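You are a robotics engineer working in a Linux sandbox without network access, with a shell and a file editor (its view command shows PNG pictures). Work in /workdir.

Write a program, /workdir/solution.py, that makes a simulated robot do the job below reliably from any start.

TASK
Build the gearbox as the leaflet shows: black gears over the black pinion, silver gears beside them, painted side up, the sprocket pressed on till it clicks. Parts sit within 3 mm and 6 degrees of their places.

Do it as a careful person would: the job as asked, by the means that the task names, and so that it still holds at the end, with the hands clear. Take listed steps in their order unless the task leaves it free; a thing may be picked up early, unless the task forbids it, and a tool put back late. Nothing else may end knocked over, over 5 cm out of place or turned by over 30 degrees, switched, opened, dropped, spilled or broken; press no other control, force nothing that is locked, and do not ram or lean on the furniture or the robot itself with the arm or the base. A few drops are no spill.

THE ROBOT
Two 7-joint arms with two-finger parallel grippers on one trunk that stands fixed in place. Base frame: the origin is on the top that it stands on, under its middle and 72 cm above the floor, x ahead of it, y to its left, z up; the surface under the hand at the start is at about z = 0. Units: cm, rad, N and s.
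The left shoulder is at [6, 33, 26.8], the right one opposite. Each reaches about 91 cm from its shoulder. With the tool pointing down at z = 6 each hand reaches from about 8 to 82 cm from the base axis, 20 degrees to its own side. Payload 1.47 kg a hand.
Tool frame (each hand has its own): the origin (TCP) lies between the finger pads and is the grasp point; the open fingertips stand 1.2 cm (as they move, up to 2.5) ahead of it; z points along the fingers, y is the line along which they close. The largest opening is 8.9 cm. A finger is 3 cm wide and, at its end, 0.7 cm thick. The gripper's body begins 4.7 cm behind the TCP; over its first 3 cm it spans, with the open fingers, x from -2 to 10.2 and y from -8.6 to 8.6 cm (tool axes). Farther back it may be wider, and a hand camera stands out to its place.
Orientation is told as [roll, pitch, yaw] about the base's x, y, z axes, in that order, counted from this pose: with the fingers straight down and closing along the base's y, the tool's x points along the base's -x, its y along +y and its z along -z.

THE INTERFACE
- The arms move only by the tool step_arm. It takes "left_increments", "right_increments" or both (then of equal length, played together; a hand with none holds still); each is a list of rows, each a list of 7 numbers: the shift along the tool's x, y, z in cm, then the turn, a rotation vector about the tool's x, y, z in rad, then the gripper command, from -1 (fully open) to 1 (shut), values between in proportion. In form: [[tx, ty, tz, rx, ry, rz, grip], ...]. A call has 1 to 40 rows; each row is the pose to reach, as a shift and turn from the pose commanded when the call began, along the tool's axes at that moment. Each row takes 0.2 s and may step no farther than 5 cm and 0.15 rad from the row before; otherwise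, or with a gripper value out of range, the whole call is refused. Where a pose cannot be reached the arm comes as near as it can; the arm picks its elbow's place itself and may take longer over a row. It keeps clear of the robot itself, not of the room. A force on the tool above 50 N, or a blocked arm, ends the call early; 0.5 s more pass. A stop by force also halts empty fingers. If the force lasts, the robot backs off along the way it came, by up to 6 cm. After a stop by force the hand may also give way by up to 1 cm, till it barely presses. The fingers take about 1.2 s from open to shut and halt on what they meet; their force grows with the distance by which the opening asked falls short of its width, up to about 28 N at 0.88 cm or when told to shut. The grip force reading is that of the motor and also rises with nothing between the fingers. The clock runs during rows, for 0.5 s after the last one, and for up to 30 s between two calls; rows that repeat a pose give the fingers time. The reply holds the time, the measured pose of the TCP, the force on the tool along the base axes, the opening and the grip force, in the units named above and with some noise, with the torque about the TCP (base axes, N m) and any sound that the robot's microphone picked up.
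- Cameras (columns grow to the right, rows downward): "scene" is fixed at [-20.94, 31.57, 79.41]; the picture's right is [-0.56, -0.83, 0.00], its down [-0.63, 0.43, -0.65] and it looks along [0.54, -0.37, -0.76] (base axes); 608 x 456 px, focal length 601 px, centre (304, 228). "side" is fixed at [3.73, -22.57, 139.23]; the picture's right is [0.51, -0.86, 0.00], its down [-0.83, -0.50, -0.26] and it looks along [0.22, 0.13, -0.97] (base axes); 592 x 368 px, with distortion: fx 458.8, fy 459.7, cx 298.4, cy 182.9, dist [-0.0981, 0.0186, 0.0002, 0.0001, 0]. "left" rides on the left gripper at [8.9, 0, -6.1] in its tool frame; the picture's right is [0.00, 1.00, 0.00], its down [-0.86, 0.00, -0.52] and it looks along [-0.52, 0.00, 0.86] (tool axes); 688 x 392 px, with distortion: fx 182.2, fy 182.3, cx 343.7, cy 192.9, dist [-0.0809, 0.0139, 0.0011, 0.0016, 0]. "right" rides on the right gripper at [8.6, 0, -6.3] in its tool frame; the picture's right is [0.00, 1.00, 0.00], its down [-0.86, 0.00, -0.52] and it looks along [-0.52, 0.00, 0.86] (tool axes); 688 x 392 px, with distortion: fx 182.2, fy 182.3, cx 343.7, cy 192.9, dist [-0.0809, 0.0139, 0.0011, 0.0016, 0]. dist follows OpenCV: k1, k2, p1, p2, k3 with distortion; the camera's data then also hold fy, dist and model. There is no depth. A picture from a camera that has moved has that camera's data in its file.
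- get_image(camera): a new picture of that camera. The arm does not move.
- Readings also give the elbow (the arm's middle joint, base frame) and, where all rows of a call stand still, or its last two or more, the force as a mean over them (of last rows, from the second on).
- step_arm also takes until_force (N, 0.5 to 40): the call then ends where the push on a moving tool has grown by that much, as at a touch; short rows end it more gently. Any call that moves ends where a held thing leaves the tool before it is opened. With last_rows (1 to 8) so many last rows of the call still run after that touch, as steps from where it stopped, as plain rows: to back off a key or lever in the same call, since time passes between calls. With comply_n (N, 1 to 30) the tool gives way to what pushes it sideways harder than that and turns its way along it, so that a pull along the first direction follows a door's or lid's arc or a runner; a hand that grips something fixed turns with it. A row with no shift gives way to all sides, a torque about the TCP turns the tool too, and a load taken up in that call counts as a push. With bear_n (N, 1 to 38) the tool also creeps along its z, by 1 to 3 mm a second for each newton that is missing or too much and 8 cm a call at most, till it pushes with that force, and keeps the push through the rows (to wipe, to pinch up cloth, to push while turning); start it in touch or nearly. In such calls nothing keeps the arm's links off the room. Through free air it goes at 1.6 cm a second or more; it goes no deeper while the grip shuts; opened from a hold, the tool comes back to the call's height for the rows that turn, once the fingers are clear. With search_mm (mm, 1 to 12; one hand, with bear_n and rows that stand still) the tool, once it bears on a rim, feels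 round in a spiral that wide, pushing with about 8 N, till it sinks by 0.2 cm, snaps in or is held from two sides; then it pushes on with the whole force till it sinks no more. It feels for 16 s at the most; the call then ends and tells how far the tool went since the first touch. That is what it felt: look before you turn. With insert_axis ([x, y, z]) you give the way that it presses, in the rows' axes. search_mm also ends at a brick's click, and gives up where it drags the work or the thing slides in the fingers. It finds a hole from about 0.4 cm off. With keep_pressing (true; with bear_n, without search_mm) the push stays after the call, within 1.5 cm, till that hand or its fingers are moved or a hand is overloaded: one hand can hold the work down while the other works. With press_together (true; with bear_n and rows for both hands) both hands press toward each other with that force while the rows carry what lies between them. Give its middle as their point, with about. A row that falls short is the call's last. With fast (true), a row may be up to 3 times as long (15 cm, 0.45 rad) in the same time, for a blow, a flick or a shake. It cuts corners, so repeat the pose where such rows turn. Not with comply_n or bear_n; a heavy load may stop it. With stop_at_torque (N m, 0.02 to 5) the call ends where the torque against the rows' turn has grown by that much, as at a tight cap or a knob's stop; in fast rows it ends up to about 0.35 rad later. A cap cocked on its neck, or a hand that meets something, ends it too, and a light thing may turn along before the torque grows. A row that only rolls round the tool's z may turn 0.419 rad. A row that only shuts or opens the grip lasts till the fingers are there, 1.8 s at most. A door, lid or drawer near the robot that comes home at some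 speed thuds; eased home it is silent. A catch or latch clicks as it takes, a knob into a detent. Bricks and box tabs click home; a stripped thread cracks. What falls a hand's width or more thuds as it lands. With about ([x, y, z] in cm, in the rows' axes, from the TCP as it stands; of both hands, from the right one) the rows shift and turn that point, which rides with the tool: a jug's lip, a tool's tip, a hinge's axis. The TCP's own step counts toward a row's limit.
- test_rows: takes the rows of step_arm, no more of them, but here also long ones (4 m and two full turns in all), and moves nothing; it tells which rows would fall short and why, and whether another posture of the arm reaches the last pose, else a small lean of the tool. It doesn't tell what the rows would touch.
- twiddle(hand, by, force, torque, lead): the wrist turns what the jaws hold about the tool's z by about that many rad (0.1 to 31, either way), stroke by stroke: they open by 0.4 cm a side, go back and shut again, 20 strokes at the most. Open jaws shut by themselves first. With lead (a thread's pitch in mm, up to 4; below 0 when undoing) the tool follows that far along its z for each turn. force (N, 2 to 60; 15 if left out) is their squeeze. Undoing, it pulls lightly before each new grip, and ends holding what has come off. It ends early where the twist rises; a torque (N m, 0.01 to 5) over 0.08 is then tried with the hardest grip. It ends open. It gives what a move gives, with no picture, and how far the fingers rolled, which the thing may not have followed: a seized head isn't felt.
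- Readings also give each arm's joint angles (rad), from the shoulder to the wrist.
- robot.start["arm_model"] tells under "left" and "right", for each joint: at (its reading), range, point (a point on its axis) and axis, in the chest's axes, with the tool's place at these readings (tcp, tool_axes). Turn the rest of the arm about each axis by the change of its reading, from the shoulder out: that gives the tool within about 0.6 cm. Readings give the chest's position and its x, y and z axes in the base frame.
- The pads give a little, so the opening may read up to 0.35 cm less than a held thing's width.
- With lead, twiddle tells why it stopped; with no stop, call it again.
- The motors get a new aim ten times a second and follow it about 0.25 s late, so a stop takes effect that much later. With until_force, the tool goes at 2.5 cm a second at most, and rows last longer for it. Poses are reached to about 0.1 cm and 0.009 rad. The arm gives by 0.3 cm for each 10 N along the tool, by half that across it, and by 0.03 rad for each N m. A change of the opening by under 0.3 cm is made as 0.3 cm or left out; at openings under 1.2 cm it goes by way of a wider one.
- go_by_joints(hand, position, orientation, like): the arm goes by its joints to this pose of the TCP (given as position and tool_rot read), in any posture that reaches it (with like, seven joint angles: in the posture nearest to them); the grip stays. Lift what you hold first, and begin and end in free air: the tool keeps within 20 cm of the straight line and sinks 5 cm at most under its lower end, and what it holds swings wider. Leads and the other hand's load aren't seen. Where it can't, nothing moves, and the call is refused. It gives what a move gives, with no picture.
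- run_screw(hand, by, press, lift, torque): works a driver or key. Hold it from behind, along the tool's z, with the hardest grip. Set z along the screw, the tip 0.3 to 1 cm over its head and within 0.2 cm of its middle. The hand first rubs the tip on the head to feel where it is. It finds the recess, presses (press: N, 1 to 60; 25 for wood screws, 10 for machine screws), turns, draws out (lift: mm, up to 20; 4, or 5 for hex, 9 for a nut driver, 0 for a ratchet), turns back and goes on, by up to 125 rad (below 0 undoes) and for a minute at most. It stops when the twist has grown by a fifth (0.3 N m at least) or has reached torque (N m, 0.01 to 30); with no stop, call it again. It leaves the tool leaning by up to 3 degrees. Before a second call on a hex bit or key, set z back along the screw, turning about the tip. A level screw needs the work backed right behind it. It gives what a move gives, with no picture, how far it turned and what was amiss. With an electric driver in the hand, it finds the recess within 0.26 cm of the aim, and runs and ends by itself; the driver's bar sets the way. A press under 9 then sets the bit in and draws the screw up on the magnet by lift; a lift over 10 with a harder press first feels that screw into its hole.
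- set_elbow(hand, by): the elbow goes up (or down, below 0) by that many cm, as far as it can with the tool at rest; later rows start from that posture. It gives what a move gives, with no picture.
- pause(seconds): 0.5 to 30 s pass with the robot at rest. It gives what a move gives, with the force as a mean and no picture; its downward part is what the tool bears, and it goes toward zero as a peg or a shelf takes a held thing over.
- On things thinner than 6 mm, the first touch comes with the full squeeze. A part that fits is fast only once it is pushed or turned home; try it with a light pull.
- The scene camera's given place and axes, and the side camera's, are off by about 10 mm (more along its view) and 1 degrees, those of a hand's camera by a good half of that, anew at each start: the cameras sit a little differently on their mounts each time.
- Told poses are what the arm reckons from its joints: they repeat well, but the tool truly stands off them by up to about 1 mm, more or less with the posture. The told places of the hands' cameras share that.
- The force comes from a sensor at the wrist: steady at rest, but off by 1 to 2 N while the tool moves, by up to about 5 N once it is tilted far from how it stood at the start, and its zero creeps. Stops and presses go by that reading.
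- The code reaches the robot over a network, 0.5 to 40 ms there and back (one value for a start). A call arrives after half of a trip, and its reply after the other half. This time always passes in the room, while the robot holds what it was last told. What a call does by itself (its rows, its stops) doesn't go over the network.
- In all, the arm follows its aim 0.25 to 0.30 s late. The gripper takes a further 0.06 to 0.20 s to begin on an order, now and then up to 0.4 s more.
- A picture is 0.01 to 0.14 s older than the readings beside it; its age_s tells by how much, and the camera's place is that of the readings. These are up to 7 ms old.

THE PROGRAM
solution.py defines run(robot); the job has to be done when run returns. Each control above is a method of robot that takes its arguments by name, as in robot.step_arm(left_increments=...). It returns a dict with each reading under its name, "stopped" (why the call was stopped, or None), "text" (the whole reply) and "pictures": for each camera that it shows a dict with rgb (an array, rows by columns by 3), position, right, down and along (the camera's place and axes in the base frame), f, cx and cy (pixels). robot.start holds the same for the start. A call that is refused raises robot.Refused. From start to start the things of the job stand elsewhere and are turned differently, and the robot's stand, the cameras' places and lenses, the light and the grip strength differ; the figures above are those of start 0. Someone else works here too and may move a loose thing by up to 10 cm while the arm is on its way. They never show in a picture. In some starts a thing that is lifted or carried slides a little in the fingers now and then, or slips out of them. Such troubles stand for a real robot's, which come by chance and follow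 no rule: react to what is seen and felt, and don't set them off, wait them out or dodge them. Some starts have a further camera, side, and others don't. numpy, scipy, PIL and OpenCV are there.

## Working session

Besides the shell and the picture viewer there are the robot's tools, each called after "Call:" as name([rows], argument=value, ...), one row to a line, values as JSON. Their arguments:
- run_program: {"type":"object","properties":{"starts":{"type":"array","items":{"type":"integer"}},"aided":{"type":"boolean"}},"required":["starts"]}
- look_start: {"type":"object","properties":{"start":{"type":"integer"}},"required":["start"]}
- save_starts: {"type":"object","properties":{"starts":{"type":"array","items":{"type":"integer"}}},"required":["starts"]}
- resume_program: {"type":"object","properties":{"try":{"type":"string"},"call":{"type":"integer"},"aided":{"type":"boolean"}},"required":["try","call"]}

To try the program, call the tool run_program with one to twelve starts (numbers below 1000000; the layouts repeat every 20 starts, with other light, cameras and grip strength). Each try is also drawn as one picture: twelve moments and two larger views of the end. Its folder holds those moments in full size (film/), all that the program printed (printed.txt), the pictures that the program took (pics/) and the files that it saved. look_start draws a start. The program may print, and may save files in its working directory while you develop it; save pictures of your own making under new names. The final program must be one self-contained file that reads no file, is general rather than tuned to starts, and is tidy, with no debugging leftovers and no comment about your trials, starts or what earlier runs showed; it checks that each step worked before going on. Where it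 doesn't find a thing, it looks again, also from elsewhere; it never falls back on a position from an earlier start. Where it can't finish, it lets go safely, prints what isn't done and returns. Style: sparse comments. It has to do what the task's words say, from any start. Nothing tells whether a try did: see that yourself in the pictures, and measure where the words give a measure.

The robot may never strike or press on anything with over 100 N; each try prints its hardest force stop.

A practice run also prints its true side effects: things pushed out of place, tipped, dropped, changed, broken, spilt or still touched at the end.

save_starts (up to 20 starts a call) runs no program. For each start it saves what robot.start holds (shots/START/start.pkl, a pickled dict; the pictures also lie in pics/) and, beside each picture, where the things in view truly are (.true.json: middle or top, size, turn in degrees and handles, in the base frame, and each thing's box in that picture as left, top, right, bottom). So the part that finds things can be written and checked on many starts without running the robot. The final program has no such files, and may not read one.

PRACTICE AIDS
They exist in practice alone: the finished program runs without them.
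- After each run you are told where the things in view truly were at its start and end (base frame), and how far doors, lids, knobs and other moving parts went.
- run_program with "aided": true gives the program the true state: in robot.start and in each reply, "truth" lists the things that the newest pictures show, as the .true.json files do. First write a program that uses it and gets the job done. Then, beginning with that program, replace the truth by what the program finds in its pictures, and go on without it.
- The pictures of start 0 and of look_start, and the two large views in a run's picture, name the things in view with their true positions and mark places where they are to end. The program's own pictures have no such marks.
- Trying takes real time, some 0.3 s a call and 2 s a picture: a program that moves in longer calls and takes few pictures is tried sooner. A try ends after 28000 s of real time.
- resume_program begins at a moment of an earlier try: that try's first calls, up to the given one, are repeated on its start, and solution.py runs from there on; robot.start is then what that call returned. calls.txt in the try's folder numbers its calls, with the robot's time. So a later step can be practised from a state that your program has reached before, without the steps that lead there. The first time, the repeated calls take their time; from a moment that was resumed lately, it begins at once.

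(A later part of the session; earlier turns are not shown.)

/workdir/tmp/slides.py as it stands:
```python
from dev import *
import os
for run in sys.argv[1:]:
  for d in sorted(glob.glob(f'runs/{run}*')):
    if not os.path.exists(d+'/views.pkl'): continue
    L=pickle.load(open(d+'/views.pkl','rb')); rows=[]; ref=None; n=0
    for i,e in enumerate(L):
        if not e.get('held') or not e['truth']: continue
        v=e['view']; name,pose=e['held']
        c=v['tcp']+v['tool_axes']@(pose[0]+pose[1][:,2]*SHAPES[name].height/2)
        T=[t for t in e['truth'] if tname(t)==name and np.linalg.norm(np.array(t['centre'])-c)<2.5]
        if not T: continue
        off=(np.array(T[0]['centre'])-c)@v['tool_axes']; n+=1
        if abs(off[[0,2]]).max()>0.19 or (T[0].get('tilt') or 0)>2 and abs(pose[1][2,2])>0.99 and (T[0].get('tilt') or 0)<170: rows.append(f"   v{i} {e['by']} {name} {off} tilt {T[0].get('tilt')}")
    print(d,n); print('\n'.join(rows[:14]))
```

Call:
run_program(starts=[63,65,77,66,69,72,79,62,64,71,74,78], aided=true)

```text
start 63: the program ran to its end; ended at 558 s after 365 calls; force stops 0; side effects: none; picture: runs/027_start63/film.png
truly, at the start (base frame, cm): pinion shaft middle [44.0, 5.0, 6.6], turned -90.0 degrees; plain shaft middle [44.0, -1.0, 7.3], turned -90.0 degrees; red ringed silver gear middle [23.1, 26.4, 2.2], turned -178.0 degrees; yellow ringed silver gear middle [35.1, 15.3, 2.2], turned -171.0 degrees; yellow ringed black gear middle [19.2, 19.1, 0.7], turned -23.0 degrees; blue ringed silver gear middle [32.1, 22.6, 2.2], turned 125.0 degrees; blue ringed black gear middle [32.5, -25.6, 2.2], turned -90.0 degrees; green ringed silver gear middle [32.0, -18.5, 2.2], turned -90.0 degrees; green ringed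 black gear middle [42.7, 21.0, 2.2], turned -90.0 degrees; bronze spacer middle [50.5, 10.8, 1.9], turned -8.0 degrees; dowel pin middle [24.0, -17.8, 3.0], turned -90.0 degrees; ball bearing middle [48.3, -22.0, 2.0], turned 40.0 degrees; bronze spacer middle [50.0, 27.5, 1.9], turned 107.0 degrees; dowel pin middle [24.0, -22.0, 3.0], turned -90.0 degrees; ball bearing middle [24.3, -35.7, 2.0], turned 91.0 degrees; shift drum middle [44.0, -7.5, 6.8], turned -90.0 degrees
truly, at the end (base frame, cm): pinion shaft middle [28.6, 2.1, 7.2], turned -106.0 degrees; plain shaft middle [28.6, -2.1, 7.9], turned -112.0 degrees; red ringed silver gear middle [23.1, 26.4, 2.2], turned -178.0 degrees; yellow ringed silver gear middle [35.1, 15.3, 2.2], turned -171.0 degrees; yellow ringed black gear middle [19.2, 19.1, 0.7], turned -23.0 degrees; blue ringed silver gear middle [32.1, 22.6, 2.2], turned 125.0 degrees; blue ringed black gear middle [32.5, -25.6, 2.2], turned -90.0 degrees; green ringed silver gear middle [32.0, -18.5, 2.2], turned -90.0 degrees; green ringed black gear middle [42.7, 21.0, 2.2], turned -90.0 degrees; bronze spacer middle [50.5, 10.8, 1.9], turned -8.0 degrees; dowel pin middle [28.5, 6.1, 11.0], turned -75.0 degrees; ball bearing middle [48.3, -22.0, 2.0], turned 40.0 degrees; bronze spacer middle [50.0, 27.5, 1.9], turned 107.0 degrees; dowel pin middle [28.0, -10.8, 11.3], turned 0.0 degrees; ball bearing middle [24.3, -35.7, 2.0], turned 91.0 degrees; shift drum middle [44.0, -7.5, 6.8], turned -90.0 degrees
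plan 3
113 pinion shaft: it slipped out of the fingers
242 plain shaft: it does not go into its seat
383 dowel: it slipped out of the fingers
431 dowel: the fingertips do not feel it in its seat
444 dowel: the fingertips do not feel it in its seat
457 dowel: the fingertips do not feel it in its seat
470 dowel: the fingertips do not feel it in its seat
483 dowel: the fingertips do not feel it in its seat
496 dowel: the fingertips do not feel it in its seat
509 dowel: the fingertips do not feel it in its seat
522 dowel: the fingertips do not feel it in its seat
549 dowel: it is no longer where it was
551 Stopped: the dowel could not be fitted. Not done: dowel, shift drum, bridge, bearing, bearing, sprocket
built 12 sim 557.6 real 1037 calls 365 views 68

start 65: the program ran to its end; ended at 1144 s after 626 calls; force stops 0; side effects: none; picture: runs/027_start65/film.png
truly, at the start (base frame, cm): pinion shaft middle [44.0, 0.0, 6.6], turned -90.0 degrees; plain shaft middle [44.0, -6.0, 7.3], turned -90.0 degrees; red ringed silver gear middle [25.3, 19.4, 2.2], turned 31.0 degrees; yellow ringed silver gear middle [35.0, 11.5, 2.2], turned -155.0 degrees; yellow ringed black gear middle [18.1, 4.0, 0.7], turned -174.0 degrees; blue ringed silver gear middle [35.9, 21.8, 2.2], turned 163.0 degrees; blue ringed black gear middle [33.5, -32.4, 2.2], turned 76.0 degrees; green ringed silver gear middle [32.0, -23.5, 2.2], turned -90.0 degrees; green ringed black gear middle [43.9, 13.3, 2.2], turned -45.0 degrees; bronze spacer middle [49.8, 14.9, 1.9], turned -100.0 degrees; dowel pin middle [24.0, -22.8, 3.0], turned -90.0 degrees; ball bearing middle [48.5, -25.9, 2.0], turned -1.0 degrees; bronze spacer middle [50.4, -1.4, 1.9], turned -156.0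 degrees; dowel pin middle [24.0, -27.0, 3.0], turned -90.0 degrees; ball bearing middle [23.6, -32.6, 2.0], turned 104.0 degrees; shift drum middle [44.0, -12.5, 6.8], turned -90.0 degrees
truly, at the end (base frame, cm): pinion shaft middle [28.5, -2.8, 7.2], turned -88.0 degrees; plain shaft middle [36.8, -5.7, 4.0], turned -70.0 degrees; red ringed silver gear middle [25.3, 19.4, 2.2], turned 31.0 degrees; yellow ringed silver gear middle [35.0, 11.5, 2.2], turned -155.0 degrees; yellow ringed black gear middle [18.1, 4.0, 0.7], turned -174.0 degrees; blue ringed silver gear middle [35.9, 21.8, 2.2], turned 163.0 degrees; blue ringed black gear middle [33.5, -32.4, 2.2], turned 76.0 degrees; green ringed silver gear middle [32.0, -23.5, 2.2], turned -90.0 degrees; green ringed black gear middle [43.9, 13.3, 2.2], turned -45.0 degrees; bronze spacer middle [49.8, 14.9, 1.9], turned -100.0 degrees; ball bearing middle [48.5, -25.9, 2.0], turned -1.0 degrees; bronze spacer middle [50.4, -1.4, 1.9], turned -156.0 degrees; dowel pin middle [24.0, -27.0, 3.0], turned -90.0 degrees; ball bearing middle [23.6, -32.6, 2.0], turned 104.0 degrees; shift drum middle [44.0, -12.5, 6.8], turned -90.0 degrees; bearing plate middle [42.5, -31.0, 2.8], turned -90.0 degrees
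plan 5
123 pinion shaft: it slipped out of the fingers
146 plain shaft: it slipped out of the fingers
174 plain shaft: the fingers met something beside it
184 plain shaft: no way to take it is found
310 plain shaft: it is not found
452 plain shaft: it is not found
592 plain shaft: it is not found
730 plain shaft: it is not found
856 plain shaft: it is not found
997 plain shaft: it is not found
1133 plain shaft: it is not found
1133 Stopped: the plain shaft could not be fitted. Not done: plain shaft, red silver gear, yellow black gear, yellow silver gear, blue black gear, blue silver gear, green black gear, green silver gear, spacer, spacer, dowel, dowel, shift drum, bridge, bearing, bearing, sprocket
built 1 sim 1144.5 real 1806 calls 626 views 248

start 77: the program ran to its end; ended at 896 s after 559 calls; force stops 0; side effects: none; picture: runs/027_start77/film.png
truly, at the start (base frame, cm): pinion shaft middle [44.0, 5.0, 6.6], turned -90.0 degrees; plain shaft middle [44.0, -1.0, 7.3], turned -90.0 degrees; red ringed silver gear middle [24.9, 24.9, 2.2], turned -95.0 degrees; yellow ringed silver gear middle [27.4, 15.7, 2.2], turned -126.0 degrees; yellow ringed black gear middle [15.0, 10.4, 0.7], turned 13.0 degrees; blue ringed silver gear middle [36.4, 24.2, 2.2], turned 10.0 degrees; blue ringed black gear middle [32.5, -25.6, 2.2], turned -90.0 degrees; green ringed silver gear middle [28.3, -19.3, 2.2], turned 167.0 degrees; green ringed black gear middle [42.7, 21.0, 2.2], turned -90.0 degrees; bronze spacer middle [48.0, 7.7, 1.9], turned 10.0 degrees; dowel pin middle [24.0, -17.8, 3.0], turned -90.0 degrees; ball bearing middle [49.3, -27.1, 2.0], turned 64.0 degrees; bronze spacer middle [18.5, 21.4, 0.4], turned -11.0 degrees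; dowel pin middle [24.0, -22.0, 3.0], turned -90.0 degrees; ball bearing middle [39.4, -12.8, 2.0], turned 36.0 degrees; shift drum middle [44.0, -7.5, 6.8], turned -90.0 degrees
truly, at the end (base frame, cm): pinion shaft middle [28.5, 2.2, 7.2], turned -75.0 degrees; plain shaft middle [28.5, -2.0, 7.9], turned -152.0 degrees; red ringed silver gear middle [24.9, 24.9, 2.2], turned -95.0 degrees; yellow ringed silver gear middle [27.4, 15.7, 2.2], turned -126.0 degrees; yellow ringed black gear middle [15.0, 10.4, 0.7], turned 13.0 degrees; blue ringed silver gear middle [36.4, 24.2, 2.2], turned 10.0 degrees; blue ringed black gear middle [32.5, -25.6, 2.2], turned -90.0 degrees; green ringed silver gear middle [28.3, -19.3, 2.2], turned 167.0 degrees; green ringed black gear middle [42.7, 21.0, 2.2], turned -90.0 degrees; bronze spacer middle [48.0, 7.7, 1.9], turned 10.0 degrees; dowel pin middle [26.0, 0.7, 2.7], turned 155.0 degrees; ball bearing middle [49.3, -27.1, 2.0], turned 64.0 degrees; bronze spacer middle [18.5, 21.4, 0.4], turned -11.0 degrees; dowel pin middle [28.5, 6.2, 11.0], turned -44.0 degrees; ball bearing middle [39.4, -12.8, 2.0], turned 36.0 degrees; shift drum middle [44.0, -7.5, 6.8], turned -90.0 degrees
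plan 17
110 pinion shaft: it slipped out of the fingers
257 plain shaft: it does not go into its seat
345 dowel: it slipped out of the fingers
427 dowel: no way to take it is found
463 dowel: the fingers did not close on it as they should
579 dowel: the fingers met something beside it
645 dowel: it is not found
674 dowel: no way to take it is found
704 dowel: the fingers met something beside it
728 dowel: the fingers met something beside it
836 dowel: the fingers met something beside it
862 dowel: the fingers met something beside it
887 dowel: the fingers met something beside it
889 Stopped: the dowel could not be fitted. Not done: dowel, shift drum, bridge, bearing, bearing, sprocket
built 12 sim 896.0 real 1483 calls 559 views 151

start 66: the program ran to its end; ended at 999 s after 536 calls; force stops 0; side effects: none; picture: runs/027_start66/film.png
truly, at the start (base frame, cm): pinion shaft middle [44.0, -5.0, 6.6], turned -90.0 degrees; plain shaft middle [44.0, -11.0, 7.3], turned -90.0 degrees; red ringed silver gear middle [16.9, 17.8, 0.7], turned 20.0 degrees; yellow ringed silver gear middle [32.0, 7.3, 2.2], turned 165.0 degrees; yellow ringed black gear middle [21.3, 7.8, 2.2], turned 25.0 degrees; blue ringed silver gear middle [32.2, 18.1, 2.2], turned 27.0 degrees; blue ringed black gear middle [35.7, -36.2, 2.2], turned -137.0 degrees; green ringed silver gear middle [30.2, -29.6, 2.2], turned 97.0 degrees; green ringed black gear middle [46.0, 11.7, 2.2], turned 46.0 degrees; bronze spacer middle [50.0, 2.7, 1.9], turned 167.0 degrees; dowel pin middle [24.0, -27.8, 3.0], turned -90.0 degrees; ball bearing middle [21.2, -38.9, 2.0], turned -94.0 degrees; bronze spacer middle [49.4, -17.5, 1.9], turned 81.0 degrees; dowel pin middle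 [24.0, -32.0, 3.0], turned -90.0 degrees; ball bearing middle [40.0, -22.4, 2.0], turned -24.0 degrees; shift drum middle [44.0, -17.5, 6.8], turned -90.0 degrees
truly, at the end (base frame, cm): pinion shaft middle [28.5, -7.8, 7.2], turned -75.0 degrees; plain shaft middle [28.5, -12.0, 7.9], turned -73.0 degrees; red ringed silver gear middle [28.5, -12.0, 5.2], turned 141.0 degrees; yellow ringed silver gear middle [32.0, 7.3, 2.2], turned 165.0 degrees; blue ringed silver gear middle [32.2, 18.1, 2.2], turned 27.0 degrees; blue ringed black gear middle [35.7, -36.2, 2.2], turned -137.0 degrees; green ringed silver gear middle [30.2, -29.6, 2.2], turned 97.0 degrees; green ringed black gear middle [46.0, 11.7, 2.2], turned 46.0 degrees; bronze spacer middle [50.0, 2.7, 1.9], turned 167.0 degrees; dowel pin middle [24.0, -27.8, 3.0], turned -90.0 degrees; ball bearing middle [21.2, -38.9, 2.0], turned -94.0 degrees; bronze spacer middle [49.4, -17.5, 1.9], turned 81.0 degrees; dowel pin middle [24.0, -32.0, 3.0], turned -90.0 degrees; ball bearing middle [40.0, -22.4, 2.0], turned -24.0 degrees; shift drum middle [44.0, -17.5, 6.8], turned -90.0 degrees; bearing plate middle [42.5, -36.0, 2.8], turned -90.0 degrees
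plan 6
309 red silver gear: flipped
483 yellow black gear: it slipped out of the fingers
492 yellow black gear: no way to take it is found
507 yellow black gear: no way to take it is found
633 yellow black gear: it is not found
650 yellow black gear: no way to take it is found
671 yellow black gear: no way to take it is found
691 yellow black gear: no way to take it is found
824 yellow black gear: the fingers did not close on it as they should
861 yellow black gear: the fingers did not close on it as they should
994 yellow black gear: the fingers did not close on it as they should
996 Stopped: the yellow black gear could not be fitted. Not done: yellow black gear, yellow silver gear, blue black gear, blue silver gear, green black gear, green silver gear, spacer, spacer, dowel, dowel, shift drum, bridge, bearing, bearing, sprocket
built 3 sim 998.5 real 1587 calls 536 views 162

start 69: the program ran to its end; ended at 1035 s after 564 calls; force stops 0; side effects: none; picture: runs/027_start69/film.png
truly, at the start (base frame, cm): pinion shaft middle [44.0, -5.0, 6.6], turned -90.0 degrees; plain shaft middle [44.0, -11.0, 7.3], turned -90.0 degrees; red ringed silver gear middle [17.3, 19.8, 0.7], turned 134.0 degrees; yellow ringed silver gear middle [31.7, 8.1, 2.2], turned 79.0 degrees; yellow ringed black gear middle [15.5, 0.4, 0.7], turned -17.0 degrees; blue ringed silver gear middle [34.5, 14.5, 2.2], turned -90.0 degrees; blue ringed black gear middle [36.4, -35.6, 2.2], turned 124.0 degrees; green ringed silver gear middle [32.0, -28.5, 2.2], turned -90.0 degrees; green ringed black gear middle [41.2, 10.3, 2.2], turned -157.0 degrees; bronze spacer middle [21.5, 11.5, 1.9], turned 152.0 degrees; dowel pin middle [24.0, -27.8, 3.0], turned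 -90.0 degrees; ball bearing middle [49.1, -29.2, 2.0], turned -177.0 degrees; bronze spacer middle [47.7, 17.3, 1.9], turned 27.0 degrees; dowel pin middle [24.0, -32.0, 3.0], turned -90.0 degrees; ball bearing middle [23.6, -36.4, 2.0], turned 94.0 degrees; shift drum middle [44.0, -17.5, 6.8], turned -90.0 degrees
truly, at the end (base frame, cm): pinion shaft middle [28.5, -7.8, 7.2], turned -75.0 degrees; plain shaft middle [28.5, -12.0, 7.9], turned -76.0 degrees; red ringed silver gear middle [28.5, -12.0, 5.2], turned 95.0 degrees; yellow ringed silver gear middle [28.5, -12.0, 6.6], turned 64.0 degrees; yellow ringed black gear middle [28.5, -7.8, 6.6], turned -7.0 degrees; blue ringed silver gear middle [34.5, 14.5, 2.2], turned -90.0 degrees; blue ringed black gear middle [28.6, -7.8, 8.0], turned 35.0 degrees; green ringed silver gear middle [32.0, -28.5, 2.2], turned -90.0 degrees; green ringed black gear middle [41.2, 10.3, 2.2], turned -157.0 degrees; bronze spacer middle [21.5, 11.5, 1.9], turned 152.0 degrees; dowel pin middle [24.0, -27.8, 3.0], turned -90.0 degrees; ball bearing middle [49.1, -29.2, 2.0], turned -177.0 degrees; bronze spacer middle [47.7, 17.3, 1.9], turned 27.0 degrees; dowel pin middle [24.0, -32.0, 3.0], turned -90.0 degrees; ball bearing middle [23.6, -36.4, 2.0], turned 94.0 degrees; shift drum middle [44.0, -17.5, 6.8], turned -90.0 degrees
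plan 9
184 red silver gear: it slipped out of the fingers
297 yellow black gear: it slipped out of the fingers
407 yellow black gear: flipped
432 yellow black gear: it slipped out of the fingers
882 blue black gear: it slipped out of the fingers
built 18 sim 1035.4 real 1648 calls 564 views 160

start 72: the program ran to its end; ended at 1166 s after 625 calls; force stops 0; side effects: none; picture: runs/027_start72/film.png
truly, at the start (base frame, cm): pinion shaft middle [44.0, -5.0, 6.6], turned -90.0 degrees; plain shaft middle [44.0, -11.0, 7.3], turned -90.0 degrees; red ringed silver gear middle [16.6, 18.5, 0.7], turned -173.0 degrees; yellow ringed silver gear middle [33.8, 9.1, 2.2], turned 79.0 degrees; yellow ringed black gear middle [26.6, 4.0, 2.2], turned -27.0 degrees; blue ringed silver gear middle [31.0, 16.9, 2.2], turned -51.0 degrees; blue ringed black gear middle [32.5, -35.6, 2.2], turned -90.0 degrees; green ringed silver gear middle [33.9, -29.6, 2.2], turned -33.0 degrees; green ringed black gear middle [46.2, 10.9, 2.2], turned 152.0 degrees; bronze spacer middle [47.8, -2.9, 1.9], turned -76.0 degrees; dowel pin middle [24.0, -27.8, 3.0], turned -90.0 degrees; ball bearing middle [49.9, -20.1, 2.0], turned -115.0 degrees; bronze spacer middle [50.1, 17.7, 1.9], turned 155.0 degrees; dowel pin middle [24.0, -32.0, 3.0], turned -90.0 degrees; ball bearing middle [26.8, -47.8, 2.0], turned -143.0 degrees; shift drum middle [44.0, -17.5, 6.8], turned -90.0 degrees
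truly, at the end (base frame, cm): pinion shaft middle [28.5, -7.8, 7.2], turned -77.0 degrees; plain shaft middle [28.5, -12.0, 7.9], turned -77.0 degrees; red ringed silver gear middle [28.5, -12.0, 5.2], turned 97.0 degrees; yellow ringed silver gear middle [28.5, -12.0, 6.6], turned -6.0 degrees; yellow ringed black gear middle [28.5, -7.8, 6.6], turned -46.0 degrees; blue ringed silver gear middle [32.0, -6.1, 3.1], turned -60.0 degrees; blue ringed black gear middle [28.5, -7.8, 8.0], turned -44.0 degrees; green ringed silver gear middle [33.9, -29.6, 2.2], turned -33.0 degrees; green ringed black gear middle [46.2, 10.9, 2.2], turned 152.0 degrees; bronze spacer middle [47.8, -2.9, 1.9], turned -76.0 degrees; dowel pin middle [24.0, -27.8, 3.0], turned -90.0 degrees; ball bearing middle [49.9, -20.1, 2.0], turned -115.0 degrees; bronze spacer middle [50.1, 17.7, 1.9], turned 155.0 degrees; dowel pin middle [24.0, -32.0, 3.0], turned -90.0 degrees; ball bearing middle [26.8, -47.8, 2.0], turned -143.0 degrees; shift drum middle [44.0, -17.5, 6.8], turned -90.0 degrees
plan 12
255 yellow silver gear: it slipped out of the fingers
650 blue silver gear: it slipped out of the fingers
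788 blue silver gear: it is not found
803 blue silver gear: no way to take it is found
934 blue silver gear: it is not found
948 blue silver gear: no way to take it is found
969 blue silver gear: no way to take it is found
990 blue silver gear: no way to take it is found
1111 blue silver gear: no way to take it is found
1128 blue silver gear: no way to take it is found
1150 blue silver gear: no way to take it is found
1162 Stopped: the blue silver gear could not be fitted. Not done: blue silver gear, green black gear, green silver gear, spacer, spacer, dowel, dowel, shift drum, bridge, bearing, bearing, sprocket
built 6 sim 1165.8 real 1844 calls 625 views 197

start 79: the program ran to its end; ended at 1918 s after 1167 calls; force stops 0; side effects: none; picture: runs/027_start79/film.png
truly, at the start (base frame, cm): pinion shaft middle [44.0, 0.0, 6.6], turned -90.0 degrees; plain shaft middle [44.0, -6.0, 7.3], turned -90.0 degrees; red ringed silver gear middle [15.5, 25.7, 0.7], turned -74.0 degrees; yellow ringed silver gear middle [27.1, 9.6, 2.2], turned 100.0 degrees; yellow ringed black gear middle [14.8, 11.6, 0.7], turned -76.0 degrees; blue ringed silver gear middle [26.8, 16.0, 2.2], turned 86.0 degrees; blue ringed black gear middle [35.2, -31.9, 2.2], turned 70.0 degrees; green ringed silver gear middle [30.2, -25.2, 2.2], turned 72.0 degrees; green ringed black gear middle [44.0, 20.3, 2.2], turned 101.0 degrees; bronze spacer middle [47.1, 8.3, 1.9], turned -100.0 degrees; dowel pin middle [24.0, -22.8, 3.0], turned -90.0 degrees; ball bearing middle [21.9, -31.2, 2.0], turned 59.0 degrees; bronze spacer middle [51.2, -3.7, 1.9], turned 114.0 degrees; dowel pin middle [24.0, -27.0, 3.0], turned -90.0 degrees; ball bearing middle [23.8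, -39.9, 2.0], turned -36.0 degrees; shift drum middle [44.0, -12.5, 6.8], turned -90.0 degrees
truly, at the end (base frame, cm): pinion shaft middle [28.6, -2.8, 7.2], turned -91.0 degrees; plain shaft middle [28.5, -7.0, 7.9], turned -79.0 degrees; red ringed silver gear middle [28.5, -7.0, 5.2], turned -1.0 degrees; yellow ringed silver gear middle [28.5, -7.0, 6.6], turned 101.0 degrees; yellow ringed black gear middle [28.5, -2.8, 6.6], turned -103.0 degrees; blue ringed silver gear middle [28.6, -7.0, 8.0], turned 56.0 degrees; blue ringed black gear middle [28.6, -2.8, 8.0], turned 115.0 degrees; green ringed silver gear middle [28.6, -7.0, 9.4], turned 131.0 degrees; green ringed black gear middle [28.6, -2.8, 9.4], turned 101.0 degrees; bronze spacer middle [28.6, -2.8, 10.5], turned -101.0 degrees; dowel pin middle [28.5, 1.2, 11.0], turned -77.0 degrees; ball bearing middle [25.2, -3.5, 3.3], turned 9.0 degrees; bronze spacer middle [28.5, -7.0, 10.5], turned 55.0 degrees; ball bearing middle [28.6, -2.8, 11.7], turned 54.0 degrees; shift drum middle [28.5, -12.0, 7.4], turned -90.0 degrees; bearing plate middle [28.6, -7.0, 11.4], turned -90.0 degrees
plan 19
360 blue silver gear: it slipped out of the fingers
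714 bridge: it slipped out of the fingers
752 bridge: it slipped out of the fingers
772 bridge: it is no longer where it was
865 bridge: it slipped out of the fingers
948 bearing: it slipped out of the fingers
1067 bearing: it is not found
1178 bearing: it is not found
1286 bearing: it is not found
1404 bearing: it is not found
1608 bearing: no way to take it is found
1687 bearing: no way to take it is found
1828 bearing: it is not found
CRASH RuntimeError('cap')
built 16 sim 1917.9 real 2957 calls 1167 views 363

start 62: the program ran to its end; ended at 900 s after 540 calls; force stops 0; side effects: none; picture: runs/027_start62/film.png
truly, at the start (base frame, cm): pinion shaft middle [44.0, 5.0, 6.6], turned -90.0 degrees; plain shaft middle [44.0, -1.0, 7.3], turned -90.0 degrees; red ringed silver gear middle [25.5, 24.2, 2.2], turned -65.0 degrees; yellow ringed silver gear middle [36.1, 17.2, 2.2], turned -67.0 degrees; yellow ringed black gear middle [21.3, 17.2, 2.2], turned 112.0 degrees; blue ringed silver gear middle [33.5, 27.1, 2.2], turned 31.0 degrees; blue ringed black gear middle [32.5, -25.6, 2.2], turned -90.0 degrees; green ringed silver gear middle [29.4, -17.6, 2.2], turned -45.0 degrees; green ringed black gear middle [51.9, 21.7, 2.2], turned -116.0 degrees; bronze spacer middle [43.1, 23.5, 1.9], turned -13.0 degrees; dowel pin middle [24.0, -17.8, 3.0], turned -90.0 degrees; ball bearing middle [23.5, -37.3, 2.0], turned 97.0 degrees; bronze spacer middle [51.6, 10.9, 1.9], turned 165.0 degrees; dowel pin middle [24.0, -22.0, 3.0], turned -90.0 degrees; ball bearing middle [19.9, -31.3, 1.2], turned -81.0 degrees; shift drum middle [44.0, -7.5, 6.8], turned -90.0 degrees
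truly, at the end (base frame, cm): pinion shaft middle [28.5, 2.2, 7.2], turned -91.0 degrees; plain shaft middle [28.5, -2.0, 7.9], turned -92.0 degrees; red ringed silver gear middle [28.5, -2.0, 5.2], turned -96.0 degrees; yellow ringed silver gear middle [28.5, -2.0, 6.6], turned -81.0 degrees; yellow ringed black gear middle [28.5, 2.2, 6.6], turned 79.0 degrees; blue ringed silver gear middle [28.5, -2.0, 8.0], turned 1.0 degrees; blue ringed black gear middle [28.5, 2.1, 8.0], turned -59.0 degrees; green ringed silver gear middle [28.5, -2.0, 9.4], turned -46.0 degrees; green ringed black gear middle [28.6, 2.1, 9.4], turned -55.0 degrees; bronze spacer middle [28.5, 2.2, 10.5], turned -43.0 degrees; dowel pin middle [28.5, 6.2, 11.0], turned -59.0 degrees; ball bearing middle [28.5, 2.2, 11.7], turned -172.0 degrees; bronze spacer middle [28.5, -2.0, 10.5], turned -134.0 degrees; dowel pin middle [28.5, -10.2, 11.0], turned -58.0 degrees; ball bearing middle [28.5, -2.0, 11.7], turned 161.0 degrees; shift drum middle [28.5, -7.0, 7.4], turned -90.0 degrees
built 18 sim 899.9 real 1822 calls 540 views 105

start 64: the program ran to its end; ended at 1288 s after 777 calls; force stops 0; side effects: none; picture: runs/027_start64/film.png
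truly, at the start (base frame, cm): pinion shaft middle [44.0, 10.0, 6.6], turned -90.0 degrees; plain shaft middle [44.0, 4.0, 7.3], turned -90.0 degrees; red ringed silver gear middle [17.9, 29.4, 0.7], turned 29.0 degrees; yellow ringed silver gear middle [29.5, 20.8, 2.2], turned -100.0 degrees; yellow ringed black gear middle [20.2, 21.2, 1.6], turned -83.0 degrees; blue ringed silver gear middle [33.6, 28.2, 2.2], turned -139.0 degrees; blue ringed black gear middle [32.5, -20.6, 2.2], turned -90.0 degrees; green ringed silver gear middle [34.1, -12.7, 2.2], turned 154.0 degrees; green ringed black gear middle [42.7, 22.6, 2.2], turned -11.0 degrees; bronze spacer middle [53.7, 29.2, 0.4], turned -147.0 degrees; dowel pin middle [24.0, -12.8, 3.0], turned -90.0 degrees; ball bearing middle [27.7, -26.7, 2.0], turned 65.0 degrees; bronze spacer middle [27.3, 30.6, 1.9], turned 41.0 degrees; dowel pin middle [24.0, -17.0, 3.0], turned -90.0 degrees; ball bearing middle [20.2, -30.7, 1.3], turned -64.0 degrees; shift drum middle [44.0, -2.5, 6.8], turned -90.0 degrees
truly, at the end (base frame, cm): pinion shaft middle [28.6, 7.1, 7.2], turned -90.0 degrees; plain shaft middle [28.7, 2.9, 7.9], turned -79.0 degrees; red ringed silver gear middle [28.7, 3.0, 5.2], turned -90.0 degrees; yellow ringed silver gear middle [28.7, 3.0, 6.6], turned -130.0 degrees; yellow ringed black gear middle [28.6, 7.1, 6.6], turned 146.0 degrees; blue ringed silver gear middle [28.7, 2.9, 8.0], turned -169.0 degrees; blue ringed black gear middle [28.6, 7.2, 8.0], turned -76.0 degrees; green ringed silver gear middle [28.7, 2.9, 9.4], turned 139.0 degrees; green ringed black gear middle [28.6, 7.1, 9.4], turned -41.0 degrees; dowel pin middle [28.6, 11.1, 11.0], turned -75.0 degrees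; ball bearing middle [28.6, 7.2, 11.7], turned 95.0 degrees; dowel pin middle [28.7, -5.2, 11.0], turned -59.0 degrees; ball bearing middle [28.7, 3.0, 11.7], turned 169.0 degrees; shift drum middle [28.7, -2.1, 7.4], turned -90.0 degrees; bearing plate middle [28.6, 2.9, 11.4], turned -90.0 degrees; drive sprocket middle [28.7, 2.9, 12.7], turned 117.0 degrees
183 red silver gear: the hand met something on its way down
184 While letting go: the right arm was stopped: out of reach
204 red silver gear: the hand met something on its way down
216 red silver gear: no way to take it is found
built 18 sim 1288.1 real 2523 calls 777 views 158

start 71: the program ran to its end; ended at 941 s after 565 calls; force stops 0; side effects: none; picture: runs/027_start71/film.png
truly, at the start (base frame, cm): pinion shaft middle [44.0, 10.0, 6.6], turned -90.0 degrees; plain shaft middle [44.0, 4.0, 7.3], turned -90.0 degrees; red ringed silver gear middle [19.6, 33.5, 1.7], turned 165.0 degrees; yellow ringed silver gear middle [33.5, 20.5, 2.2], turned -90.0 degrees; yellow ringed black gear middle [22.6, 18.2, 2.2], turned -81.0 degrees; blue ringed silver gear middle [36.0, 30.4, 2.2], turned 158.0 degrees; blue ringed black gear middle [28.2, -19.8, 2.2], turned -120.0 degrees; green ringed silver gear middle [36.3, -15.3, 2.2], turned -8.0 degrees; green ringed black gear middle [42.7, 26.0, 2.2], turned -90.0 degrees; bronze spacer middle [48.3, 15.0, 1.9], turned -140.0 degrees; dowel pin middle [24.0, -12.8, 3.0], turned -90.0 degrees; ball bearing middle [18.5, -22.4, 0.5], turned 67.0 degrees; bronze spacer middle [26.0, 29.3, 1.9], turned -32.0 degrees; dowel pin middle [24.0, -17.0, 3.0], turned -90.0 degrees; ball bearing middle [44.2, -7.7, 2.0], turned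 109.0 degrees; shift drum middle [44.0, -2.5, 6.8], turned -90.0 degrees
truly, at the end (base frame, cm): pinion shaft middle [28.6, 7.2, 7.2], turned -88.0 degrees; plain shaft middle [28.6, 3.0, 7.9], turned -91.0 degrees; red ringed silver gear middle [28.6, 3.0, 5.2], turned -125.0 degrees; yellow ringed silver gear middle [28.6, 3.0, 6.6], turned -101.0 degrees; yellow ringed black gear middle [28.6, 7.3, 6.6], turned -109.0 degrees; blue ringed silver gear middle [28.6, 3.0, 8.0], turned 113.0 degrees; blue ringed black gear middle [28.6, 7.3, 8.0], turned 179.0 degrees; green ringed silver gear middle [28.6, 3.0, 9.4], turned 82.0 degrees; green ringed black gear middle [28.6, 7.3, 9.4], turned -121.0 degrees; bronze spacer middle [28.6, 7.3, 10.5], turned -107.0 degrees; dowel pin middle [28.6, 11.2, 11.0], turned -102.0 degrees; ball bearing middle [28.6, 3.0, 11.7], turned -24.0 degrees; bronze spacer middle [28.6, 3.0, 10.5], turned -62.0 degrees; dowel pin middle [28.6, -5.2, 11.0], turned -105.0 degrees; ball bearing middle [28.6, 7.2, 11.7], turned 107.0 degrees; shift drum middle [28.6, -2.0, 7.4], turned -76.0 degrees
built 18 sim 941.3 real 2010 calls 565 views 101

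start 74: the program ran to its end; ended at 915 s after 547 calls; force stops 0; side effects: none; picture: runs/027_start74/film.png
truly, at the start (base frame, cm): pinion shaft middle [44.0, 5.0, 6.6], turned -90.0 degrees; plain shaft middle [44.0, -1.0, 7.3], turned -90.0 degrees; red ringed silver gear middle [27.4, 27.3, 2.2], turned 114.0 degrees; yellow ringed silver gear middle [35.6, 16.3, 2.2], turned -7.0 degrees; yellow ringed black gear middle [18.4, 8.8, 0.7], turned -6.0 degrees; blue ringed silver gear middle [34.5, 24.5, 2.2], turned -90.0 degrees; blue ringed black gear middle [29.1, -25.0, 2.2], turned -88.0 degrees; green ringed silver gear middle [28.9, -17.9, 2.2], turned 62.0 degrees; green ringed black gear middle [42.7, 23.5, 2.2], turned -22.0 degrees; bronze spacer middle [53.0, -2.4, 1.1], turned -90.0 degrees; dowel pin middle [24.0, -17.8, 3.0], turned -90.0 degrees; ball bearing middle [20.3, -27.4, 1.4], turned 16.0 degrees; bronze spacer middle [42.0, 31.9, 1.9], turned 89.0 degrees; dowel pin middle [24.0, -22.0, 3.0], turned -90.0 degrees; ball bearing middle [39.8, -12.7, 2.0], turned -6.0 degrees; shift drum middle [44.0, -7.5, 6.8], turned -90.0 degrees
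truly, at the end (base frame, cm): pinion shaft middle [28.5, 2.2, 7.2], turned -90.0 degrees; plain shaft middle [28.5, -2.0, 7.9], turned -101.0 degrees; red ringed silver gear middle [28.5, -2.0, 5.2], turned 74.0 degrees; yellow ringed silver gear middle [28.5, -2.0, 6.6], turned -22.0 degrees; yellow ringed black gear middle [28.5, 2.2, 6.6], turned -99.0 degrees; blue ringed silver gear middle [28.5, -2.0, 8.0], turned -121.0 degrees; blue ringed black gear middle [28.5, 2.2, 8.0], turned -133.0 degrees; green ringed silver gear middle [28.5, -2.0, 9.4], turned 2.0 degrees; green ringed black gear middle [28.5, 2.2, 9.4], turned -53.0 degrees; bronze spacer middle [28.5, -2.0, 10.5], turned 153.0 degrees; dowel pin middle [28.5, 6.2, 11.0], turned -60.0 degrees; ball bearing middle [28.5, -2.0, 11.7], turned -107.0 degrees; bronze spacer middle [28.5, 2.2, 10.5], turned 59.0 degrees; dowel pin middle [28.5, -10.2, 11.0], turned -56.0 degrees; ball bearing middle [28.5, 2.2, 11.7], turned 69.0 degrees; shift drum middle [28.5, -7.0, 7.4], turned -91.0 degrees
built 18 sim 914.8 real 1900 calls 547 views 105

start 78: the program ran to its end; ended at 515 s after 409 calls; force stops 0; side effects: none; picture: runs/027_start78/film.png
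truly, at the start (base frame, cm): pinion shaft middle [44.0, 15.0, 6.6], turned -90.0 degrees; plain shaft middle [44.0, 9.0, 7.3], turned -90.0 degrees; red ringed silver gear middle [17.3, 37.9, 0.7], turned 80.0 degrees; yellow ringed silver gear middle [33.5, 25.5, 2.2], turned -90.0 degrees; yellow ringed black gear middle [18.3, 16.6, 0.7], turned 72.0 degrees; blue ringed silver gear middle [32.7, 37.2, 2.2], turned -104.0 degrees; blue ringed black gear middle [35.2, -19.4, 2.2], turned -175.0 degrees; green ringed silver gear middle [36.4, -10.1, 2.2], turned 162.0 degrees; green ringed black gear middle [43.9, 27.4, 2.2], turned -99.0 degrees; bronze spacer middle [50.5, 10.7, 1.9], turned 108.0 degrees; dowel pin middle [24.0, -7.8, 3.0], turned -90.0 degrees; ball bearing middle [26.9, -16.7, 2.0], turned 142.0 degrees; bronze spacer middle [38.2, 3.9, 1.9], turned 6.0 degrees; dowel pin middle [24.0, -12.0, 3.0], turned -90.0 degrees; ball bearing middle [28.8, -8.6, 2.0], turned 114.0 degrees; shift drum middle [44.0, 2.5, 6.8], turned -90.0 degrees
truly, at the end (base frame, cm): pinion shaft middle [28.5, 12.2, 7.2], turned -91.0 degrees; plain shaft middle [28.5, 8.0, 7.9], turned -91.0 degrees; red ringed silver gear middle [17.3, 37.9, 0.7], turned 80.0 degrees; yellow ringed silver gear middle [33.5, 25.5, 2.2], turned -90.0 degrees; yellow ringed black gear middle [18.3, 16.6, 0.7], turned 72.0 degrees; blue ringed silver gear middle [32.7, 37.2, 2.2], turned -104.0 degrees; blue ringed black gear middle [35.2, -19.4, 2.2], turned -175.0 degrees; green ringed silver gear middle [36.4, -10.1, 2.2], turned 162.0 degrees; green ringed black gear middle [43.9, 27.4, 2.2], turned -99.0 degrees; bronze spacer middle [50.5, 10.7, 1.9], turned 108.0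 degrees; dowel pin middle [24.0, -7.8, 3.0], turned -90.0 degrees; ball bearing middle [26.9, -16.7, 2.0], turned 142.0 degrees; bronze spacer middle [38.2, 3.9, 1.9], turned 6.0 degrees; dowel pin middle [24.0, -12.0, 3.0], turned -90.0 degrees; ball bearing middle [28.8, -8.6, 2.0], turned 114.0 degrees; shift drum middle [44.0, 2.5, 6.8], turned -90.0 degrees
175 red silver gear: the right arm was stopped: out of reach
202 red silver gear: no way to take it is found
225 red silver gear: no way to take it is found
287 red silver gear: no way to take it is found
329 red silver gear: no way to take it is found
353 red silver gear: no way to take it is found
377 red silver gear: no way to take it is found
440 red silver gear: no way to take it is found
484 red silver gear: no way to take it is found
508 red silver gear: no way to take it is found
512 Stopped: the red silver gear could not be fitted. Not done: red silver gear, yellow black gear, yellow silver gear, blue black gear, blue silver gear, green black gear, green silver gear, spacer, spacer, dowel, dowel, shift drum, bridge, bearing, bearing, sprocket
built 2 sim 515.0 real 896 calls 409 views 97
```

```bash
cd /workdir; awk '$1>150 && $1<235' runs/027_start78/notes.txt | cut -c1-250 | awk '{k=$3 $4 $7 $8 $9; if(k==p){n++; if(n<2)print} else {n=0;print}; p=k}' | head -40; echo; awk '$1>160 && $1<330' runs/027_start64/notes.txt | cut -c1-250 | awk '{k=$3 $4 $7 $8 $9; if(k==p){n++; if(n<2)print} else {n=0;print}; p=k}' | head -50
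```

```text
154 v30 case [28.63 7.94 1.46] -0.00 0.92 0.85
154 v30 held [0.07 -0.00 9.93] fit [0.00 -0.01 -0.11] 0.44 xy [-0.14 -0.02 -0.00]
160 v30 thread [0.00 0.00] [0.08 -0.04] [-0.03 0.04] 1.02 False [-1.90 -2.20 3.40]
166 v31 case [28.63 7.96 1.47] -0.00 0.91 0.85
166 v31 inspect plain shaft -0.00 0.28
166 v31 test right  row 11: the arm would meet the robot's body; short by 1.1 cm and 0.0 rad; no clear posture
166 v31 grasp red silver gear [17.37 37.92 0.70] 0.00 right 19.87 [17.15 38.05 2.62] [71.92 1.42 2.62 5.08 0.00 -0.31 -0.00] False
175 v31 !! red silver gear: the right arm was stopped: out of reach
180 v31 RESET right [0.684, -0.435, 0.012, 2.14, 0.003, 1.436, -0.744]
202 v34 test right  row 22: the arm would meet the robot's body; short by 2.6 cm and 0.0 rad; another posture 
202 v34 test right  row 22: the arm would meet the robot's body; short by 2.8 cm and 0.0 rad; no clear posture
202 v34 !! red silver gear: no way to take it is found
204 v34 RESET right [-0.286, -0.435, -0.012, 2.14, -0.005, 1.435, -0.737]
225 v37 test right  row 22: the arm would meet the robot's body; short by 2.8 cm and 0.0 rad; no clear posture
225 v37 test right  row 22: the arm would meet the robot's body; short by 2.8 cm and 0.0 rad; no clear posture
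225 v37 !! red silver gear: no way to take it is found
228 v37 RESET right [-0.262, -0.436, -0.028, 2.142, -0.016, 1.435, -0.724]

165 v30 thread [0.00 0.00] [0.03 -0.03] [0.07 0.06] 1.01 False [-0.80 -1.20 4.10]
172 v31 case [28.42 2.97 1.49] -0.00 0.93 0.88
172 v31 inspect plain shaft -0.25 0.40
172 v31 test right  row 6: the arm would meet the other arm; short by 0.5 cm and 0.017 rad; another posture of
172 v31 grasp red silver gear [17.88 29.43 0.70] 0.00 right 16.66 [17.40 29.43 2.49] [63.46 1.39 2.49 4.53 0.00 -0.17 0.00] False
178 v31 odd posture right [23.9, -9.29, 26.1] [0.789, 1.709, 2.274, 1.187, -1.826, 2.094, 1.894]
183 v31 text ['the right forearm leant on something, up to 57 N', 'hardest press of base, trunk or arm so far: 57 N', 'stopped in row 6 (right hand): the arm was blocked (forearm on something outside); the commanded pose is now the measured one'] ope
183 v31 odd posture right [25.92, -11.2, 22.99] [0.67, 1.784, 2.049, 1.326, -1.761, 1.888, 1.906]
183 v31 !! red silver gear: the hand met something on its way down
184 v31 text ['the right forearm leant on something, up to 15 N', 'hardest press of base, trunk or arm so far: 57 N'] opening 8.89 6.83
184 v31 odd posture right [25.59, -10.69, 24.7] [0.695, 1.731, 2.091, 1.285, -1.737, 1.934, 1.908]
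184 v31 !! While letting go: the right arm was stopped: out of reach
185 v31 text ['hardest press of base, trunk or arm so far: 57 N'] opening 8.89 6.83
185 v31 odd posture right [25.59, -10.69, 24.7] [0.695, 1.731, 2.091, 1.285, -1.737, 1.934, 1.908]
189 v31 RESET right [0.675, -0.435, 0.019, 2.14, 0.007, 1.436, -0.745]
189 v31 test right  row 7: the arm would meet the other arm; short by 3.7 cm and 0.122 rad; no clear posture r
189 v31 test right  row 7: the arm would meet the other arm; short by 4.0 cm and 0.087 rad; no clear posture r
193 v31 text ['hardest press of base, trunk or arm so far: 57 N'] opening 8.89 8.86
193 v32 test right  row 1: the arm would meet the other arm; short by 0.4 cm and 0.14 rad; another posture of 
193 v32 test right  row 2: the arm would meet the other arm; short by 0.5 cm and 0.297 rad; no clear posture r
193 v32 grasp red silver gear [17.81 29.45 0.70] 0.00 right 30.03 [18.31 29.45 2.69] [63.65 1.38 2.69 1.38 0.00 0.79 0.00] False
200 v32 text ['hardest press of base, trunk or arm so far: 57 N'] opening 8.89 6.83
200 v32 odd posture right [25.1, -10.21, 26.7] [0.726, 1.67, 2.154, 0.822, -1.23, 1.908, -1.422]
204 v32 text ['the right forearm leant on something, up to 56 N', 'hardest press of base, trunk or arm so far: 57 N', 'stopped in row 6 (right hand): the arm was blocked (forearm on something outside); the commanded pose is now the measured one'] ope
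204 v32 odd posture right [25.79, -11.21, 22.49] [0.679, 1.808, 2.098, 0.922, -1.293, 1.813, -1.485]
204 v32 !! red silver gear: the hand met something on its way down
206 v32 text ['the right forearm leant on something, up to 15 N', 'hardest press of base, trunk or arm so far: 57 N'] opening 8.89 6.83
206 v32 odd posture right [25.31, -10.31, 27.0] [0.712, 1.655, 2.105, 0.836, -1.192, 1.876, -1.44]
209 v32 text ['hardest press of base, trunk or arm so far: 57 N'] opening 8.89 6.83
212 v32 RESET right [0.682, -0.433, 0.012, 2.138, 0.005, 1.438, -0.749]
212 v32 test right  row 7: the arm would meet the other arm; short by 3.7 cm and 0.122 rad; no clear posture r
212 v32 test right  row 7: the arm would meet the other arm; short by 4.0 cm and 0.087 rad; no clear posture r
216 v32 text ['hardest press of base, trunk or arm so far: 57 N'] opening 8.89 8.86
216 v33 test right  row 2: the arm would meet the other arm; short by 0.7 cm and 0.297 rad; another posture of
216 v33 test right  row 2: the arm would meet the other arm; short by 0.6 cm and 0.314 rad; no clear posture r
216 v33 !! red silver gear: no way to take it is found
221 v33 text ['hardest press of base, trunk or arm so far: 57 N'] opening 8.89 8.86
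223 v33 RESET right [0.688, -0.435, 0.009, 2.14, 0.003, 1.438, -0.742]
224 v33 text ['hardest press of base, trunk or arm so far: 57 N'] opening 8.89 8.86
227 v33 text ['hardest press of base, trunk or arm so far: 57 N'] opening 8.89 8.86
284 v55 test right  row 15: the arm would meet the other arm; short by 0.4 cm and 0.0 rad; another posture of 
284 v55 grasp red silver gear [17.92 29.41 0.70] 0.00 right 17.50 [17.45 29.53 2.49] [63.57 1.39 2.49 4.79 0.00 -0.17 -0.00] False
321 v55 text ['hardest press of base, trunk or arm so far: 57 N'] opening 8.89 6.83
327 v55 text ['hardest press of base, trunk or arm so far: 57 N'] opening 8.89 6.83
327 v56 last look [-0.14 0.05 0.00] 0.80 0.76
328 v56 text ['hardest press of base, trunk or arm so far: 57 N'] opening 8.89 6.83
```

```bash
cd /workdir && ./py tmp/slides.py 027 | cut -c1-90 | awk '/^runs/{print;next} {split($0,a,"["); split(a[2],b," "); z=b[3]+0; if (z>0.15||z<-0.15|| $NF>2) print}'; grep -h "slipped" -B3 runs/027_start{69,72,79,66,65}/notes.txt | grep -v SABO | grep "text\|slipped" | cut -c1-150 | head -50
```

```text
runs/027_start62 37
runs/027_start63 15
   v34 bring plain shaft [ 0.12 -0.08  2.4 ] tilt 1
   v35 bring plain shaft [ 0.13 -0.1   2.44] tilt 0
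   v53 pick dowel [ 0.56  0.   -0.46] tilt 90
   v54 bring dowel [ 0.53  0.08 -0.41] tilt 90
runs/027_start64 41
runs/027_start65 4
runs/027_start66 14
runs/027_start69 25
   v152 pick blue black gear [ 0.23 -0.19  0.11] tilt 90
runs/027_start71 36
   v33 pick red silver gear [-0.38 -0.16  0.01] tilt 22
runs/027_start72 19
runs/027_start74 37
   v65 pick spacer [ 0.21 -0.02 -0.11] tilt 90
runs/027_start77 15
   v36 bring plain shaft [-0.02  0.05  2.21] tilt 1
   v37 bring plain shaft [-0.06  0.04  2.17] tilt 1
runs/027_start78 6
runs/027_start79 41
   v128 pick bridge [ 0.   -0.03  0.22] tilt 2
182 v33 text ['heard: thud'] opening 8.88 6.27
184 v33 !! red silver gear: it slipped out of the fingers
297 v47 text ['stopped in row 5 (left hand): the held thing left the tool; the commanded pose is now the measured one'] opening 0.00 8.85
297 v47 !! yellow black gear: it slipped out of the fingers
432 v62 text ['stopped in row 4 (left hand): the held thing left the tool; the commanded pose is now the measured one'] opening 0.00 8.85
432 v62 !! yellow black gear: it slipped out of the fingers
879 v142 text ['hardest press of base, trunk or arm so far: 32 N'] opening 8.85 4.32
882 v142 text ['hardest press of base, trunk or arm so far: 32 N'] opening 8.85 0.00
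882 v142 !! blue black gear: it slipped out of the fingers
255 v41 !! yellow silver gear: it slipped out of the fingers
650 v94 !! blue silver gear: it slipped out of the fingers
360 v54 text ['stopped in row 4 (right hand): the held thing left the tool; the commanded pose is now the measured one'] opening 8.88 2.60
360 v54 !! blue silver gear: it slipped out of the fingers
714 v90 text ['stopped in row 6 (right hand): the held thing left the tool; the commanded pose is now the measured one'] opening 4.45 2.60
714 v90 !! bridge: it slipped out of the fingers
752 v95 !! bridge: it slipped out of the fingers
865 v123 text ['stopped in row 6 (right hand): the held thing left the tool; the commanded pose is now the measured one'] opening 8.84 2.16
865 v123 !! bridge: it slipped out of the fingers
948 v132 !! bearing: it slipped out of the fingers
483 v62 !! yellow black gear: it slipped out of the fingers
123 v25 !! pinion shaft: it slipped out of the fingers
144 v29 text ['heard: thud'] opening 8.89 2.13
146 v29 !! plain shaft: it slipped out of the fingers
```

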